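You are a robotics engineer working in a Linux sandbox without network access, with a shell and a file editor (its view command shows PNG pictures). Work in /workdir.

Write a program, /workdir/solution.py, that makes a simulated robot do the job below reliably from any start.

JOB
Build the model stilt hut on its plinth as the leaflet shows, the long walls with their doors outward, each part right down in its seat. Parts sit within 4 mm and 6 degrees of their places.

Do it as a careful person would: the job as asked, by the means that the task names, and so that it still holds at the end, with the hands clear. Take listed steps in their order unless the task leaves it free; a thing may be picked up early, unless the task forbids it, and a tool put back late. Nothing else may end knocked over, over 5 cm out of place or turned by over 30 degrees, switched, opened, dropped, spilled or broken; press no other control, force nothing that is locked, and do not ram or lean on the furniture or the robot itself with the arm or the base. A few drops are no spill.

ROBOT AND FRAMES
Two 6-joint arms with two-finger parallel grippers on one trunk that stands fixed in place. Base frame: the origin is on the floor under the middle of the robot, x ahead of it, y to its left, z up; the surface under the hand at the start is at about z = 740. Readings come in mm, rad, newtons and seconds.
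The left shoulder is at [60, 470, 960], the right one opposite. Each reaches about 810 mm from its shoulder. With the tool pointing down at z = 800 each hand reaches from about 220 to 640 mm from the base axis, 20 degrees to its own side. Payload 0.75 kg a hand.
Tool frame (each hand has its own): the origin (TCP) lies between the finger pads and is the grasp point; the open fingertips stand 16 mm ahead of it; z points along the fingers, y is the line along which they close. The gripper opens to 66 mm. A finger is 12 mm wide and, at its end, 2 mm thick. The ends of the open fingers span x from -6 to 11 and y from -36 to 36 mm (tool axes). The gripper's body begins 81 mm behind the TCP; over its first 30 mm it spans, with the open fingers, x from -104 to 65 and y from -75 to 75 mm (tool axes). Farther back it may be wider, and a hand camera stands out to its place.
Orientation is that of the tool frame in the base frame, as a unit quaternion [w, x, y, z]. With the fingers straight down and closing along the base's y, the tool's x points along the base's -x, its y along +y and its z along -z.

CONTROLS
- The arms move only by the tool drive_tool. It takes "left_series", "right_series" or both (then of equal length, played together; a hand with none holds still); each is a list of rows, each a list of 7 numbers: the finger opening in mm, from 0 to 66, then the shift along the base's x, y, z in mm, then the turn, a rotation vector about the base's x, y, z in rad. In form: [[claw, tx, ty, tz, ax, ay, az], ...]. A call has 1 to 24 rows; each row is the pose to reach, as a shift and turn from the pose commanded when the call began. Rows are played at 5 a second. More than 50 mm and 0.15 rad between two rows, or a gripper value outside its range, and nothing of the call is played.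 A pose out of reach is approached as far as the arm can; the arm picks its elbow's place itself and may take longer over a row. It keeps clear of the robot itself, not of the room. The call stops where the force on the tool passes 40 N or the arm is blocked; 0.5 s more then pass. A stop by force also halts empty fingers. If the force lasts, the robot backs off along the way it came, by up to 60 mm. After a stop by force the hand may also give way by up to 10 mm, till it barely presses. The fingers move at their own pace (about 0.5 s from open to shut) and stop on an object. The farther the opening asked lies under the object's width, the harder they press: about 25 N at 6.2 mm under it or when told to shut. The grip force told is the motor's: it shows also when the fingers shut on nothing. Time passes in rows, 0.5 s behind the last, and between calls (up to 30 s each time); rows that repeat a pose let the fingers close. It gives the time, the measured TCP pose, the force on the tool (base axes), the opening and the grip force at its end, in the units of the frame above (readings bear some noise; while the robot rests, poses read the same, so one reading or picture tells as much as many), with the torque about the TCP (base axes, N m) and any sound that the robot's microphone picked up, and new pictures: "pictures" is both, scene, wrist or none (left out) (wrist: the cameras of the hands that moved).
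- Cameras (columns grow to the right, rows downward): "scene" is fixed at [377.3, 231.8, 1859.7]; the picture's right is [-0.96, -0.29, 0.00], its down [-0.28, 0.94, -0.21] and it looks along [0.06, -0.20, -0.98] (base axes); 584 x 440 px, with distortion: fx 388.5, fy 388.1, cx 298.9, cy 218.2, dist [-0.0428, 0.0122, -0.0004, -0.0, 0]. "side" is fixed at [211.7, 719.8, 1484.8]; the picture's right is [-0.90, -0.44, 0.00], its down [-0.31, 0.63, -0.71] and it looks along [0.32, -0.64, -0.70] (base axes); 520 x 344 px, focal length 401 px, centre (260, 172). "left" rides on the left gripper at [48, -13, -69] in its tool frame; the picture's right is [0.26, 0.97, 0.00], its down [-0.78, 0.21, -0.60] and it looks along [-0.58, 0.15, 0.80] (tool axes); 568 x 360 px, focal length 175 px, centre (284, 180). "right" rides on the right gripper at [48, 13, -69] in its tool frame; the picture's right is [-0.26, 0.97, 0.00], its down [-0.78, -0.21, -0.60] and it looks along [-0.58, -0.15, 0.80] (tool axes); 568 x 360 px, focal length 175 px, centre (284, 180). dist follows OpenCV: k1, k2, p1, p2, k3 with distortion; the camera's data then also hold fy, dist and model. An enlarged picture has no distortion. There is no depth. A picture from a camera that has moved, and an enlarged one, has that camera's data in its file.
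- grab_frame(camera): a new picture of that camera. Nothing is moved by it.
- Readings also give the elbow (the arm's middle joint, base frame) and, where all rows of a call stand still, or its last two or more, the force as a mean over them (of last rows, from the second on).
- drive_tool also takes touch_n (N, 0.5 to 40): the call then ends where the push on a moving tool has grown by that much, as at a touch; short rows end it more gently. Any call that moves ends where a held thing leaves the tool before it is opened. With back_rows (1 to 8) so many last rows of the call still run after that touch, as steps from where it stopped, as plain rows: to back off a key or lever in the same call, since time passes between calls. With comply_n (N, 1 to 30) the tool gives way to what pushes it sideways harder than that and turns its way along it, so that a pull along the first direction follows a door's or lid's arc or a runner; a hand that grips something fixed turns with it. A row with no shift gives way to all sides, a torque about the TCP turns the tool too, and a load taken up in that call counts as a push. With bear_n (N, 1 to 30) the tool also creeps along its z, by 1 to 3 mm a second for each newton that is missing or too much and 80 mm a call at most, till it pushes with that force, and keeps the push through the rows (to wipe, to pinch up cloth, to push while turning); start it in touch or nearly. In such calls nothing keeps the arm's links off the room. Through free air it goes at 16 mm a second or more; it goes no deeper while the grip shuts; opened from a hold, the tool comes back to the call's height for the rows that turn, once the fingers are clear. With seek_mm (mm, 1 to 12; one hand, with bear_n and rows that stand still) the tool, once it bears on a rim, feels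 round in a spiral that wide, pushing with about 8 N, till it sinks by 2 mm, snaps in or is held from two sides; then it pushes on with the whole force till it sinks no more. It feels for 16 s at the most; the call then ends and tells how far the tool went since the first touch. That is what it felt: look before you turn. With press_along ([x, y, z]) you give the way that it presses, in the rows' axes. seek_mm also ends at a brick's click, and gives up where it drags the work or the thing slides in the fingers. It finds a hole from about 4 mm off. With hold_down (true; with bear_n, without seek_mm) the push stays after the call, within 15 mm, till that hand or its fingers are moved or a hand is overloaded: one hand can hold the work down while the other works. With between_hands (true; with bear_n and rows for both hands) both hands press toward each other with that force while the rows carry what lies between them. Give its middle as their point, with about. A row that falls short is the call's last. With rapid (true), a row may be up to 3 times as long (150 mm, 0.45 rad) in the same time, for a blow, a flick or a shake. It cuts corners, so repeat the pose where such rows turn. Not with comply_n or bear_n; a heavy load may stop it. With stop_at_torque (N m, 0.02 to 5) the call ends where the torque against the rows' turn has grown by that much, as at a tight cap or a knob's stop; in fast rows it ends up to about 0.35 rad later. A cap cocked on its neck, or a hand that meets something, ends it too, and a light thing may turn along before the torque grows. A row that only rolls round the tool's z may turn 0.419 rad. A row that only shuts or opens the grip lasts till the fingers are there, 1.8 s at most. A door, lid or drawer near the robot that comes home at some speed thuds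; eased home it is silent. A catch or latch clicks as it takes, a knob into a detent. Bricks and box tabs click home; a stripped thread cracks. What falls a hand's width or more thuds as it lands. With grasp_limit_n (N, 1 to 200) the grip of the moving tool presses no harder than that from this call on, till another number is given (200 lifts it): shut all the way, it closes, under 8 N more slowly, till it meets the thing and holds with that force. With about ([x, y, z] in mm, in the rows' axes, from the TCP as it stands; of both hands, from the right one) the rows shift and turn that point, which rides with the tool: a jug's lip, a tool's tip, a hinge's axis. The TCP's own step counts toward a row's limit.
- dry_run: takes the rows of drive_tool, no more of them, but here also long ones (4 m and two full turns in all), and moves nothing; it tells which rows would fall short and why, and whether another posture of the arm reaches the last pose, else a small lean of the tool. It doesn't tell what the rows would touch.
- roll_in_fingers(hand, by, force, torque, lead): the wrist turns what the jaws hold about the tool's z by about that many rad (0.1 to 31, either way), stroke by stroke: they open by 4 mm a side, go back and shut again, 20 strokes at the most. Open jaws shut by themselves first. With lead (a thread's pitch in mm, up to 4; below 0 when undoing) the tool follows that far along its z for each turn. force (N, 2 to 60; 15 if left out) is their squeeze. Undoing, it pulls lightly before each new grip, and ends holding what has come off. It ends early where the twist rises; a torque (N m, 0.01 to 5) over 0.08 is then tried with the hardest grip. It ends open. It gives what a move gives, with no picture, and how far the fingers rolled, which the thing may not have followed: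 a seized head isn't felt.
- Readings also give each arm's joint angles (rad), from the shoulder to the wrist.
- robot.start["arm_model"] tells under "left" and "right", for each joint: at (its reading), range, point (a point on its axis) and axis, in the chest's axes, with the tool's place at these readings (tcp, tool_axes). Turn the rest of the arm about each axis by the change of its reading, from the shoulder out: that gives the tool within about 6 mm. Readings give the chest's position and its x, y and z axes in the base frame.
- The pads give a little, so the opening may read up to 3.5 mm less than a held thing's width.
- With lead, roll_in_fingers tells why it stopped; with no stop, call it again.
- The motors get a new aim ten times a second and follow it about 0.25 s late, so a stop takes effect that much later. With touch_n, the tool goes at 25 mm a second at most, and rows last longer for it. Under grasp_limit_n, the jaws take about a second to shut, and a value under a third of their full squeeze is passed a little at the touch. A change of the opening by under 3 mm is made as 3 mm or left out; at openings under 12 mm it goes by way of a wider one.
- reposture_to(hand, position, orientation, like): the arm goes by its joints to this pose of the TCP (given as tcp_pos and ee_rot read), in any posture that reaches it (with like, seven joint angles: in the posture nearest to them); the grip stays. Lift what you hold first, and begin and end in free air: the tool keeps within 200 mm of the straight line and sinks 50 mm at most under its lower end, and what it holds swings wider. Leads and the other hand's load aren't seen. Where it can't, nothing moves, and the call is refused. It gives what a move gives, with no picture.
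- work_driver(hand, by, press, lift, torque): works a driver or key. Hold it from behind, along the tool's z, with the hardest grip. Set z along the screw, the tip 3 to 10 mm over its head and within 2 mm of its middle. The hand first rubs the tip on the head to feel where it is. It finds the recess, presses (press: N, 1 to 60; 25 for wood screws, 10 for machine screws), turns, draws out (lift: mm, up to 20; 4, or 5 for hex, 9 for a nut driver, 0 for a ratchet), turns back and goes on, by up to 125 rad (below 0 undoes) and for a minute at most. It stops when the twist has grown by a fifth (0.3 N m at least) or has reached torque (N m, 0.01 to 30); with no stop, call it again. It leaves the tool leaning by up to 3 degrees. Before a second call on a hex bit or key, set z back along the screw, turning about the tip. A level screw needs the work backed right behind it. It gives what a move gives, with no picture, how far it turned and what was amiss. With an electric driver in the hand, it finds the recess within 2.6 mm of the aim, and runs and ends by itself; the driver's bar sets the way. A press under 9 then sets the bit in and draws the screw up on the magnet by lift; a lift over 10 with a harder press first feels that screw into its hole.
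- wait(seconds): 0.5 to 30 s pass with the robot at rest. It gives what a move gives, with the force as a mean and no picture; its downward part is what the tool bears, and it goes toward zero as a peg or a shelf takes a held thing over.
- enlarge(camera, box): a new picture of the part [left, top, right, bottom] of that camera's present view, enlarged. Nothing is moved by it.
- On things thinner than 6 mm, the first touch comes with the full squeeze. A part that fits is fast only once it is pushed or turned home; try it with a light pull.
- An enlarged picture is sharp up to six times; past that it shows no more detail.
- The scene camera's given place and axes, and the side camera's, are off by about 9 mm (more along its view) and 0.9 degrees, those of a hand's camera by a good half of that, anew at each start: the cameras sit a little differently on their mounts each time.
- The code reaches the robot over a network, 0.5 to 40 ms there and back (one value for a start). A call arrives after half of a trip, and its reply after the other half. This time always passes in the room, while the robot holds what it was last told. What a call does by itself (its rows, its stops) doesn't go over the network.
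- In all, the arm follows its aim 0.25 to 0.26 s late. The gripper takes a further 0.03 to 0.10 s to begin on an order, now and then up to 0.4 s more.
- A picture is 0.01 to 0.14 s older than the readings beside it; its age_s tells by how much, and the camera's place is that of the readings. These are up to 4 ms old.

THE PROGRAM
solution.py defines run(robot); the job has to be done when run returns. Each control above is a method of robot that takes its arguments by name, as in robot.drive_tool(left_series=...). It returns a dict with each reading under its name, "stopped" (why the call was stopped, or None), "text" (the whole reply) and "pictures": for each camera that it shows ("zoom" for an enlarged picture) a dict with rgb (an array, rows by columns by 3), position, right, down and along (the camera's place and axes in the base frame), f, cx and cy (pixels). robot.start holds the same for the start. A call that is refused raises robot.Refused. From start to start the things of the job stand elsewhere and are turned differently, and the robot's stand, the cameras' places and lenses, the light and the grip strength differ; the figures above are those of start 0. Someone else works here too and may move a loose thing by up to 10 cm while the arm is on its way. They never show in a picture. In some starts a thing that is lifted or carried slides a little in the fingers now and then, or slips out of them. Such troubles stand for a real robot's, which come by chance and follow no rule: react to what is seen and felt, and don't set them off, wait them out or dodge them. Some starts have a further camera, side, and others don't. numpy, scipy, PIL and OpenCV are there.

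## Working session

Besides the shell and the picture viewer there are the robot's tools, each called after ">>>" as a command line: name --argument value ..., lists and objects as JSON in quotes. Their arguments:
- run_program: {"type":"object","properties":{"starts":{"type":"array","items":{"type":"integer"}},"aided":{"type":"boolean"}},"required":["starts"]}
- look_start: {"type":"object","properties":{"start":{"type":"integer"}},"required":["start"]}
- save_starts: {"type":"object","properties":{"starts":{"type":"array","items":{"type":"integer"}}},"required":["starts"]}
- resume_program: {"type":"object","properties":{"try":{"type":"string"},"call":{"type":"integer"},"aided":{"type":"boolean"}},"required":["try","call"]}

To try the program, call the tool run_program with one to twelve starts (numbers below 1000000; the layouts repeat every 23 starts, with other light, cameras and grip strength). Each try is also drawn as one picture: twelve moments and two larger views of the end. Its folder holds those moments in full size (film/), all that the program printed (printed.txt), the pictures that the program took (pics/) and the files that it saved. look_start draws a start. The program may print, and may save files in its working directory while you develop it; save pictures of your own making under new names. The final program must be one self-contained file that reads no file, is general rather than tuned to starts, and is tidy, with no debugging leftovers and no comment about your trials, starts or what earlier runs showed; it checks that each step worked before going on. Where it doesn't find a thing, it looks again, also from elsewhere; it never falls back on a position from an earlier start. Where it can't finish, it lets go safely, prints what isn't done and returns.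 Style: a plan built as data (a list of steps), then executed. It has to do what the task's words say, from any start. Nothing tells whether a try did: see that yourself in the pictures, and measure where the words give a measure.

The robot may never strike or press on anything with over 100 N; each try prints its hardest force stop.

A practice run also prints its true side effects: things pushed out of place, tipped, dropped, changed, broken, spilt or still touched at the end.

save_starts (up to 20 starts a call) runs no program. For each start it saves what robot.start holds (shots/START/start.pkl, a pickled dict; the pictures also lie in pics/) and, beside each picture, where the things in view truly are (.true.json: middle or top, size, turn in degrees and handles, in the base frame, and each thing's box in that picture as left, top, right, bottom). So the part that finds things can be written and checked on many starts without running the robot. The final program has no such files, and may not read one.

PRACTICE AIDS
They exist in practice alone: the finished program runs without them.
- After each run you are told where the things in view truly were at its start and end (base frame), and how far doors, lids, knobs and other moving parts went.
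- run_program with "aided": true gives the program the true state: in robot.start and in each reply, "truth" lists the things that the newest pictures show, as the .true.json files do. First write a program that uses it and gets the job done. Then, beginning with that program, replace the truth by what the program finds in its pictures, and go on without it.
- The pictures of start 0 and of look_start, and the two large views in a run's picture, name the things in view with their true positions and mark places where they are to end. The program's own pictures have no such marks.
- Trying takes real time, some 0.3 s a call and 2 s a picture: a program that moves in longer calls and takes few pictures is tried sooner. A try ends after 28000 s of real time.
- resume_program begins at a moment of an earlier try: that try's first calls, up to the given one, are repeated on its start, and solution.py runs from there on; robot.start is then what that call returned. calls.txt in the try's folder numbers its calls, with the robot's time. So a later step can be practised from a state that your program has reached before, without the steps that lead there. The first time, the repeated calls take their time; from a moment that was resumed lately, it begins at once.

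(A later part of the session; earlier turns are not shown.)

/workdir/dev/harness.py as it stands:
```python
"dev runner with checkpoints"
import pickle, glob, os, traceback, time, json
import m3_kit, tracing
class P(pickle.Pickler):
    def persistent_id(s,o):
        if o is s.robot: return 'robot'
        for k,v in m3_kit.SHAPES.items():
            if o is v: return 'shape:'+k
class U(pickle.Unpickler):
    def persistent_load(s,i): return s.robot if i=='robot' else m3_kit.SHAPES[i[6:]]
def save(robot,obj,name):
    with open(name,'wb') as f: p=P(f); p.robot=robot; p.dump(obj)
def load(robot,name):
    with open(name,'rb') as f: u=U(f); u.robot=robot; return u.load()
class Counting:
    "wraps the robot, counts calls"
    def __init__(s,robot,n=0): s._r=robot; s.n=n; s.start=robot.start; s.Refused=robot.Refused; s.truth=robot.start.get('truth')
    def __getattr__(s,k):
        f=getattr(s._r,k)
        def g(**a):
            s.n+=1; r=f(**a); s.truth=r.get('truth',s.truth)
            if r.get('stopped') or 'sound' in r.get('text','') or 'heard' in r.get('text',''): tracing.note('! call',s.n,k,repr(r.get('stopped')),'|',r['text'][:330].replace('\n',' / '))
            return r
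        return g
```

```bash
cd /workdir; cat > dev/zm.py <<'E'
"zm.py out cols scale run ids... : montage of the zoom halves of fit overlays"
import sys,glob,cv2,numpy as np
out,cols,k,run=sys.argv[1],int(sys.argv[2]),float(sys.argv[3]),sys.argv[4]; ims=[]
for a in sys.argv[5:]:
    if not a.rstrip('wb').isdigit(): run=a; continue
    im=cv2.imread(glob.glob('runs/%s*/fits/%03d_*'%(run,int(a.rstrip('wb'))))[0]); h,w=im.shape[:2]
    if w>1000 and 'look' in glob.glob('runs/%s*/fits/%03d_*'%(run,int(a.rstrip('wb'))))[0]: im=im[:360,:568] if a.endswith('w') else im[:,568:]
    im=cv2.resize(im,None,fx=k,fy=k,interpolation=cv2.INTER_CUBIC if k>1 else cv2.INTER_AREA); cv2.putText(im,a,(4,16),0,.55,(255,0,255),2); ims.append(im)
H=max(i.shape[0] for i in ims); W=max(i.shape[1] for i in ims); ims=[np.pad(i,((0,H-i.shape[0]),(0,W-i.shape[1]),(0,0))) for i in ims]
ims+=[0*ims[0]]*(-len(ims)%cols); cv2.imwrite('v/'+out,np.vstack([np.hstack(ims[i:i+cols]) for i in range(0,len(ims),cols)]),[cv2.IMWRITE_JPEG_QUALITY,90])
E
python3 dev/zm.py a.jpg 2 1.2 032_start4 107 108 110 111 032_start16 108 109
```

```text
(no output)
```

View /workdir/v/a.jpg

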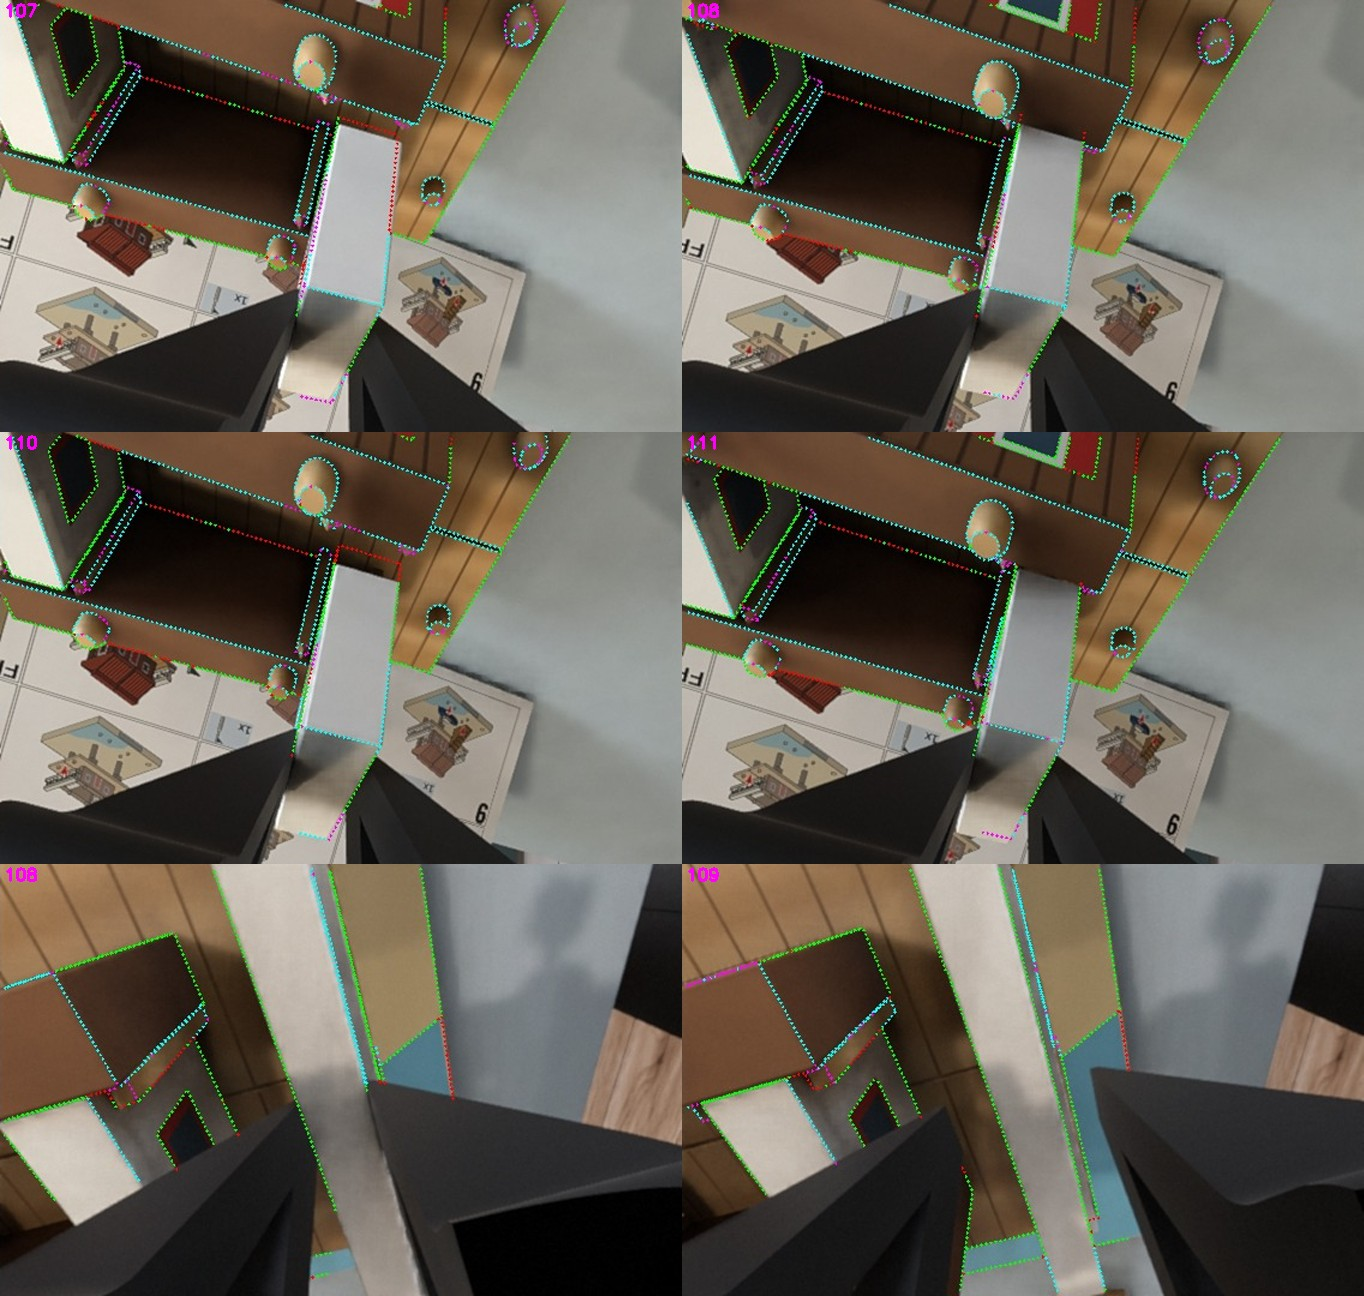

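```bash
cd /workdir; awk '/^STEP 17/{f=1} f' runs/032_start16/log.txt | grep -v "crept\|hover" | sed -n '/rests 3.32/,/TROUBLE/p' | cut -c1-150 | tr -s ' '; grep -n "! call 749" runs/032_start16/log.txt | cut -c1-700;  python3 dev/zm.py a.jpg 3 1.0 032_start16 109w 110w 110 111w 111 113w
```

```text
 rests 3.32 seen [[0.1, -0.2, 3.6], [0.0, -0.2, 4.3]] lift 0.0 guides [-0.5, -0.0]
 lower 0.43 [ 0.32 -0.17 0.76] [-0.86 0.2 0.04] [-5. -8.6 2.2] None
 lower -1.07 [0.62 0.42 0.47] [-0.75 0.09 0.05] [-3.4 -4.8 3.3] None
 alone 0.93 [ 2.88 0.13 -0.77 0.48 -5.31 0.28]
 #109 look t807
 each []
 look railing [ 0.91 285.44] all [ 0.84 896.92] bias [ 0.81 0.2 1.21 0.53 -0.5 -0.05] sd [0.22 0.49 0.57 0.74 0.28 0.17]
 seated 0.91 [ 2.64 -0.05 -1. 0.81 -5.15 0.38]
 alone 0.98 [-2.22 0.33 -0.71 -0.34 3.86 -0.25]
 #110 look t812
 each []
 look railing [ 0.99 347.68] all [ 0.86 813.64] bias [ 0.35 -0.01 0.65 0.24 0.12 0.03] sd [0.22 0.33 0.75 0.68 0.33 0.16]
 lower -1.0 [0.31 0.03 0.38] [ 0.55 -0.19 -0.02] [ -6.3 -11.4 1.8] None
! call 749 drive_tool None | t: 743.1 / left_tcp_pos: [80.0, 242.5, 1088.1] / left_ee_rot: [0.006, 0.667, 0.745, -0.005] / left_contact_force: [-0.1, 
 lower -2.5 [ 0.07 0.95 -1.08] [ 0.42 -0.09 0.11] [-3.2 -6.3 0.8] None
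 pressed -1.63 -1.09
 alone 0.7 [-3.45 0.29 0.46 0.41 -5.47 0.27]
 alone 0.77 [-3.67 1.99 -2.01 -0.8 -6.17 0.54]
 alone 0.78 [-3.82 1.99 -2.19 -0.75 -5.96 0.55]
 #111 look t824
 each [('plinth', False, 0.31, 94), ('deck', True, 0.62, 59), ('deck', True, 0.49, 28), ('wall', True, 0.28, 259), ('wall', True, 0.23, 98), ('end', 
 look railing [ 0.81 209.88] all [ 0.25 769.92] bias [ 0.35 -0.01 0.65 0.24 0.12 0.03] sd [0.36 0.4 0.91 0.73 0.49 0.35]
 seated 0.81 [-1.92 1.3 -4.23 -0.41 -7.59 1.22]
 alone 0.8 [-3.08 0.92 2. 0.32 0.91 -1.07]
 #112 look t828
 each [('deck', True, 0.15, 40), ('wall', True, 0.28, 10), ('wall', True, 0.2, 227), ('railing', True, 0.15, 19), ('end', True, 0.17, 114), ('end', T
 look railing [ 0.79 379.08] all [ 0.46 842.84] bias [-0.39 0.35 -0.15 -0.09 0.28 -0.13] sd [0.25 0.28 0.5 0.52 0.3 0.2 ]
 pressed -3.31 -0.79
 alone 0.83 [-0.01 0.86 0.21 -0.57 0.06 -0.23]
 alone 0.84 [-0. 0.84 0.26 -0.73 0.02 -0.29]
 alone 0.84 [-0.01 0.87 0.29 -0.66 0.01 -0.26]
 #113 look t833
 each [('deck', True, 0.49, 75), ('wall', True, 0.1, 134), ('wall', True, 0.25, 177), ('railing', True, 0.05, 12), ('end', True, 0.22, 73)]
 look railing [ 0.82 390.08] all [ 0.46 883.32] bias [-0.46 0.71 0.3 0.21 0.36 -0.12] sd [0.26 0.27 0.53 0.5 0.3 0.22]
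 seated 0.82 [-5.93 2.59 -3.19 -0.48 -6.66 -0.28]
TROUBLE the right railing isn't right in its seat
1026:! call 749 drive_tool None | t: 743.1 / left_tcp_pos: [80.0, 242.5, 1088.1] / left_ee_rot: [0.006, 0.667, 0.745, -0.005] / left_contact_force: [-0.1, -0.3, -0.7] / left_torque: [0.01, -0.03, -0.02] / left_grip_width: 65.8 / left_finger_force: 0.0 / left_joint angles: [1.484, -0.436, 0.0, 1.906, 0.0, 1.658, 0.021] / left_elbow: [54.1, 543.0, 1257.0] / right_tcp_pos: [343.4, -
```

View /workdir/v/a.jpg

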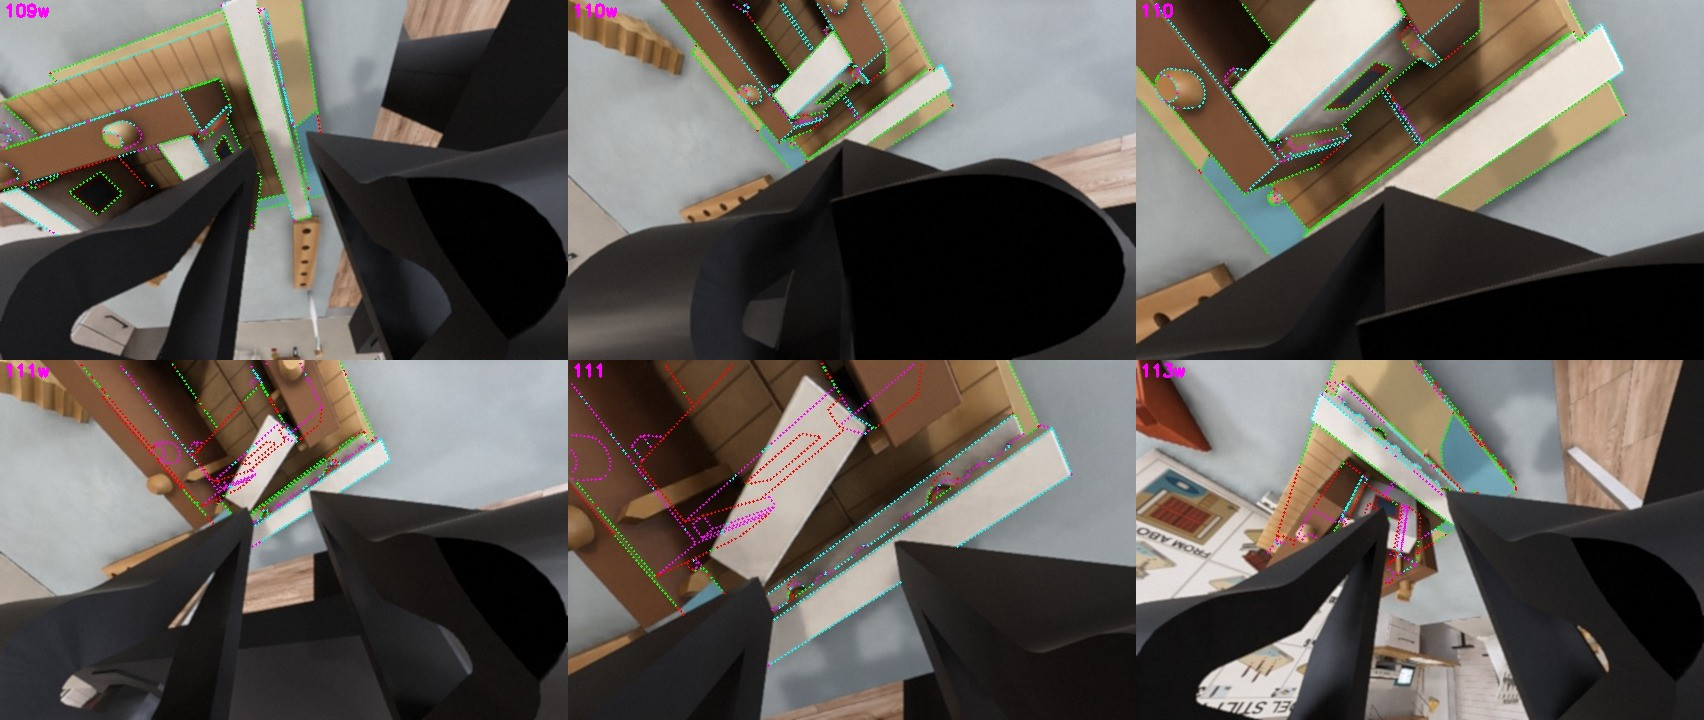

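```bash
cd /workdir && ls dev/m*.py | xargs wc -l && cat dev/runner.py && cat dev/cfg.json && cat dev/brief.sh
```

```text
   155 dev/m10_choose.py
   257 dev/m11_build.py
   132 dev/m1_math.py
   115 dev/m2_solid.py
   203 dev/m3_kit.py
   289 dev/m4_vision.py
   192 dev/m5_find.py
   234 dev/m6_arm.py
   242 dev/m7_site.py
   212 dev/m8_plan.py
   327 dev/m9_hand.py
  2358 total
import sys; sys.path.insert(0,'/workdir/dev')
from m11_build import *
import harness, traceback, os, json
def run(robot):
    cfg=json.load(open('/workdir/dev/cfg.json'))
    robot=harness.Counting(robot); first=0
    if robot.start['t']>0:
        first=cfg['step']; b,robot.n=harness.load(robot,'/workdir/runs/%s/ck%02d.pkl'%(cfg['run'],first))
    else: b=Builder(robot)
    robot.builder=b; robot.chaos=cfg.get('chaos')
    plan=make_plan(b)
    for i,step in list(enumerate(plan))[first:cfg.get('last',99)]:
        harness.save(robot,(b,robot.n),'ck%02d.pkl'%i); note('STEP',i,step.title.replace(' ','_')[-12:],'call',robot.n)
        try:
            if not carry_out(b,step): note('TROUBLE gave up'); print('gave up',step.title); break
        except Exception: note(traceback.format_exc()); print('crash'); break
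{}
#!/bin/bash
# brief.sh rundir [first step] [last step] : short view of the log
grep -E "^==|^STEP|rests|seated|pressed|Error|TROUBLE|line [0-9]+|^!|refuted|gone" $1/log.txt | sed -E 's/ at \[[^]]*\]//; s/ guides \[\]//; s/ lift 0.0//; s/\[ +/[/g; s/ +\]/]/g; s/\| t:.*//' | cut -c1-150 | awk -v a=${2:-0} -v b=${3:-99} '/^STEP/{s=$2; if(s>=a&&s<=b) printf "\n%s c%s",$2,$NF;next} s>=a&&s<=b {gsub(/ +/," "); printf " |%s",$0} END{print ""}'
```

```bash
cd /workdir && cat dev/m1_math.py dev/m2_*.py
```

```text
import collections
import functools
import itertools
import math

import cv2
import numpy as np
from scipy.spatial import ConvexHull
from scipy.spatial.transform import Rotation

# ---------------------------------------------------------------- poses

UP = np.array([0.0, 0.0, 1.0])
DEG = math.pi / 180


def rot(vector):
    return cv2.Rodrigues(np.asarray(vector, float))[0]


def rot_y(angle):
    c, s = math.cos(angle), math.sin(angle)
    return np.array([[c, 0, s], [0, 1.0, 0], [-s, 0, c]])


def rot_z(angle):
    c, s = math.cos(angle), math.sin(angle)
    return np.array([[c, -s, 0], [s, c, 0], [0, 0, 1.0]])


def rot_vector(matrix):
    return Rotation.from_matrix(matrix).as_rotvec()


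def pose(position=(0, 0, 0), rotation=np.eye(3)):
    m = np.eye(4)
    m[:3, :3], m[:3, 3] = rotation, position
    return m


def upright(x, y, z, yaw=0.0):
    return pose((x, y, z), rot_z(yaw))


def inverse(m):
    return pose(-m[:3, :3].T @ m[:3, 3], m[:3, :3].T)


def apply(m, points):
    return np.asarray(points, float) @ m[:3, :3].T + m[:3, 3]


def placed(poses, points):
    """Points in each of many poses."""
    return points @ poses[..., :3, :3].swapaxes(-1, -2) + poses[..., None, :3, 3]


def shifted(m, shift):
    return pose(m[:3, 3] + shift, m[:3, :3])


def nudge(twist):
    return pose(twist[:3], rot(twist[3:]))


def twist_between(a, b):
    """The twist, in a's own axes, that takes pose a to pose b."""
    d = inverse(a) @ b
    return np.r_[d[:3, 3], rot_vector(d[:3, :3])]


def gap_between(a, b):
    """The shift and turn, in base axes, that take pose a to pose b."""
    return np.r_[b[:3, 3] - a[:3, 3], rot_vector(b[:3, :3] @ a[:3, :3].T)]


def blend(a, b, share):
    gap = gap_between(a, b) * share
    return pose(a[:3, 3] + gap[:3], rot(gap[3:]) @ a[:3, :3])


def yaw_of(m):
    return math.atan2(m[1, 0] - m[0, 1], m[0, 0] + m[1, 1])


def lean_of(m):
    return math.acos(min(1.0, max(-1.0, m[2, 2])))


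def wrap(angle):
    return (angle + math.pi) % (2 * math.pi) - math.pi


def norm(v):
    return float(np.linalg.norm(v))


def unit(v):
    return v / (np.linalg.norm(v, axis=-1, keepdims=True) + 1e-12)


def spread(shift, turn, rise=None, lean=None):
    """Covariance of a pose: sideways mm, degrees about z, mm along z, degrees of lean."""
    rise = shift if rise is None else rise
    lean = turn if lean is None else lean
    return np.diag(np.square([shift, shift, rise, lean * DEG, lean * DEG, turn * DEG]))


def carried(covariance, m):
    """The covariance of a pose, given in the axes of a frame that lies at m in it."""
    adjoint = np.kron(np.eye(2), m[:3, :3])
    adjoint[:3, 3:] = np.cross(m[:3, 3], m[:3, :3].T).T
    return adjoint @ covariance @ adjoint.T


class Frame:
    """A pose that rides on another."""

    def __init__(self, local, parent=None):
        self.local, self.parent = local, parent

    @property
    def world(self):
        return self.local if self.parent is None else self.parent.world @ self.local

    def rides_on(self, other):
        return self is other or (self.parent is not None and self.parent.rides_on(other))

    def attach(self, parent):
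        world = self.world
        self.parent = parent
        self.local = world if parent is None else inverse(parent.world) @ world
from m1_math import *
# ---------------------------------------------------------------- shapes

COLOURS = dict(
    table=(165, 172, 176), sand=(210, 186, 139), water=(121, 172, 190), peg=(201, 163, 115),
    dark=(77, 60, 51), deck=(186, 145, 95), rack=(172, 128, 90), wall=(128, 90, 65),
    rib=(160, 120, 80), white=(237, 234, 232), red=(167, 79, 54), blue=(62, 115, 160),
    green=(55, 125, 70), pane=(70, 80, 92), frame=(150, 62, 58), hole=(48, 38, 26), black=(30, 29, 30),
    paper=(190, 187, 180))
MATERIALS = list(COLOURS)
UNKNOWN = -1


class Solid:
    """A convex body skinned over rings of corners; of a round one only the outline shows."""

    def __init__(self, rings, material, round_=False, paint=False, drawn=True):
        rings = np.asarray(rings, float)
        k, n = rings.shape[:2]
        self.corners = rings.reshape(-1, 3)
        self.material, self.paint, self.round = MATERIALS.index(material), paint, round_
        self.middle = self.corners.mean(0)
        self.radius = np.linalg.norm(self.corners - self.middle, axis=1).max()
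        after = np.roll(rings, -1, axis=1)
        sides = np.cross(after[1:] - rings[:-1], rings[1:] - after[:-1]).reshape(-1, 3)
        caps = [np.cross(rings[i], after[i]).sum(0) for i in (0, -1)]
        anchors = np.vstack([(rings[1:] + rings[:-1] + after[1:] + after[:-1]).reshape(-1, 3) / 4,
                             rings[0].mean(0), rings[-1].mean(0)])
        normals = unit(np.vstack([sides, caps]))
        self.normals = normals * np.sign(((anchors - self.middle) * normals).sum(1))[:, None]
        self.offsets = (self.normals * anchors).sum(1)
        bottom, top, edges = (k - 1) * n, (k - 1) * n + 1, []
        for i, j in itertools.product(range(k), range(n)):
            below = bottom if i == 0 else (i - 1) * n + j
            above = top if i == k - 1 else i * n + j
            if not paint:
                edges.append((rings[i, j], after[i, j], below, above, round_ and 0 < i < k - 1))
                if i < k - 1:
                    edges.append((rings[i, j], rings[i + 1, j], i * n + (j - 1) % n, above, round_))
            elif i == k - 1:
                edges.append((rings[i, j], after[i, j], top, top, False))
        self.edges = [(a, b, self.normals[f], self.normals[g], soft) for a, b, f, g, soft in edges if drawn]


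def ring(outline, z):
    return [(x, y, z) for x, y in outline]


def rectangle(x0, x1, y0, y1):
    return [(x0, y0), (x1, y0), (x1, y1), (x0, y1)]


def circle(x, y, diameter, sides=20):
    angles = (np.arange(sides) + 0.5) * 2 * math.pi / sides
    radius = diameter / (1 + math.cos(math.pi / sides))
    return np.c_[x + radius * np.cos(angles), y + radius * np.sin(angles)]


def box(x0, x1, y0, y1, z0, z1, material, **kind):
    outline = rectangle(x0, x1, y0, y1)
    return Solid([ring(outline, z0), ring(outline, z1)], material, **kind)


def turned(x, y, profile, material):
    return Solid([ring(circle(x, y, d), z) for z, d in profile], material, round_=True)


def patch(outline, z, material):
    return Solid([ring(outline, z - 0.02), ring(outline, z + 0.03)], material, paint=True)


def panel(axis, at, a0, a1, z0, z1, material, layer=1):
    """A painted rectangle on the upright face that lies at this x (axis 0) or y (axis 1)."""
    rings = [[(d, a, z) if axis == 0 else (a, d, z) for a, z in rectangle(a0, a1, z0, z1)]
             for d in (at, at + math.copysign(0.03 * layer, at))]
    return Solid(rings, material, paint=True)


class Shape:
    """Solids together, with their edges cut into short pieces."""

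    def __init__(self, solids):
        self.solids = solids
        corners = np.vstack([s.corners for s in solids])
        self.low, self.high = corners.min(0), corners.max(0)
        self.middle = (self.low + self.high) / 2
        self.radius = norm(self.high - self.low) / 2
        self.corners, self.core = corners, solids[0].middle
        massive = [s for s in solids if not s.paint]
        self.centre = np.average([s.middle for s in massive], 0, [ConvexHull(s.corners).volume for s in massive])
        self.hull = ConvexHull(np.vstack([s.corners for s in massive])).equations
        edges = [(i, *e) for i, s in enumerate(solids) for e in s.edges]
        self.drawn = bool(edges)
        if edges:
            owner, self.first, self.last, left, right, soft = (np.array(c) for c in zip(*edges))
            cuts = np.ceil(np.linalg.norm(self.last - self.first, axis=1) / 8 + 1e-6).astype(int)
            self.edge = np.repeat(np.arange(len(edges)), cuts)
            self.share = np.concatenate([np.arange(c) / c for c in cuts])
            self.step = ((self.last - self.first) / cuts[:, None])[self.edge]
            self.start = self.first[self.edge] + self.share[:, None] * (self.last - self.first)[self.edge]
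            self.owner, self.left, self.right, self.soft = (a[self.edge] for a in (owner, left, right, soft))


class Body(Frame):
    def __init__(self, name, shape, local, parent=None):
        super().__init__(local, parent)
        self.name, self.shape, self.home, self.sure = name, shape, local, True

    @property
    def corners(self):
        return apply(self.world, self.shape.corners)

    @property
    def middle(self):
        return apply(self.world, self.shape.middle)
```

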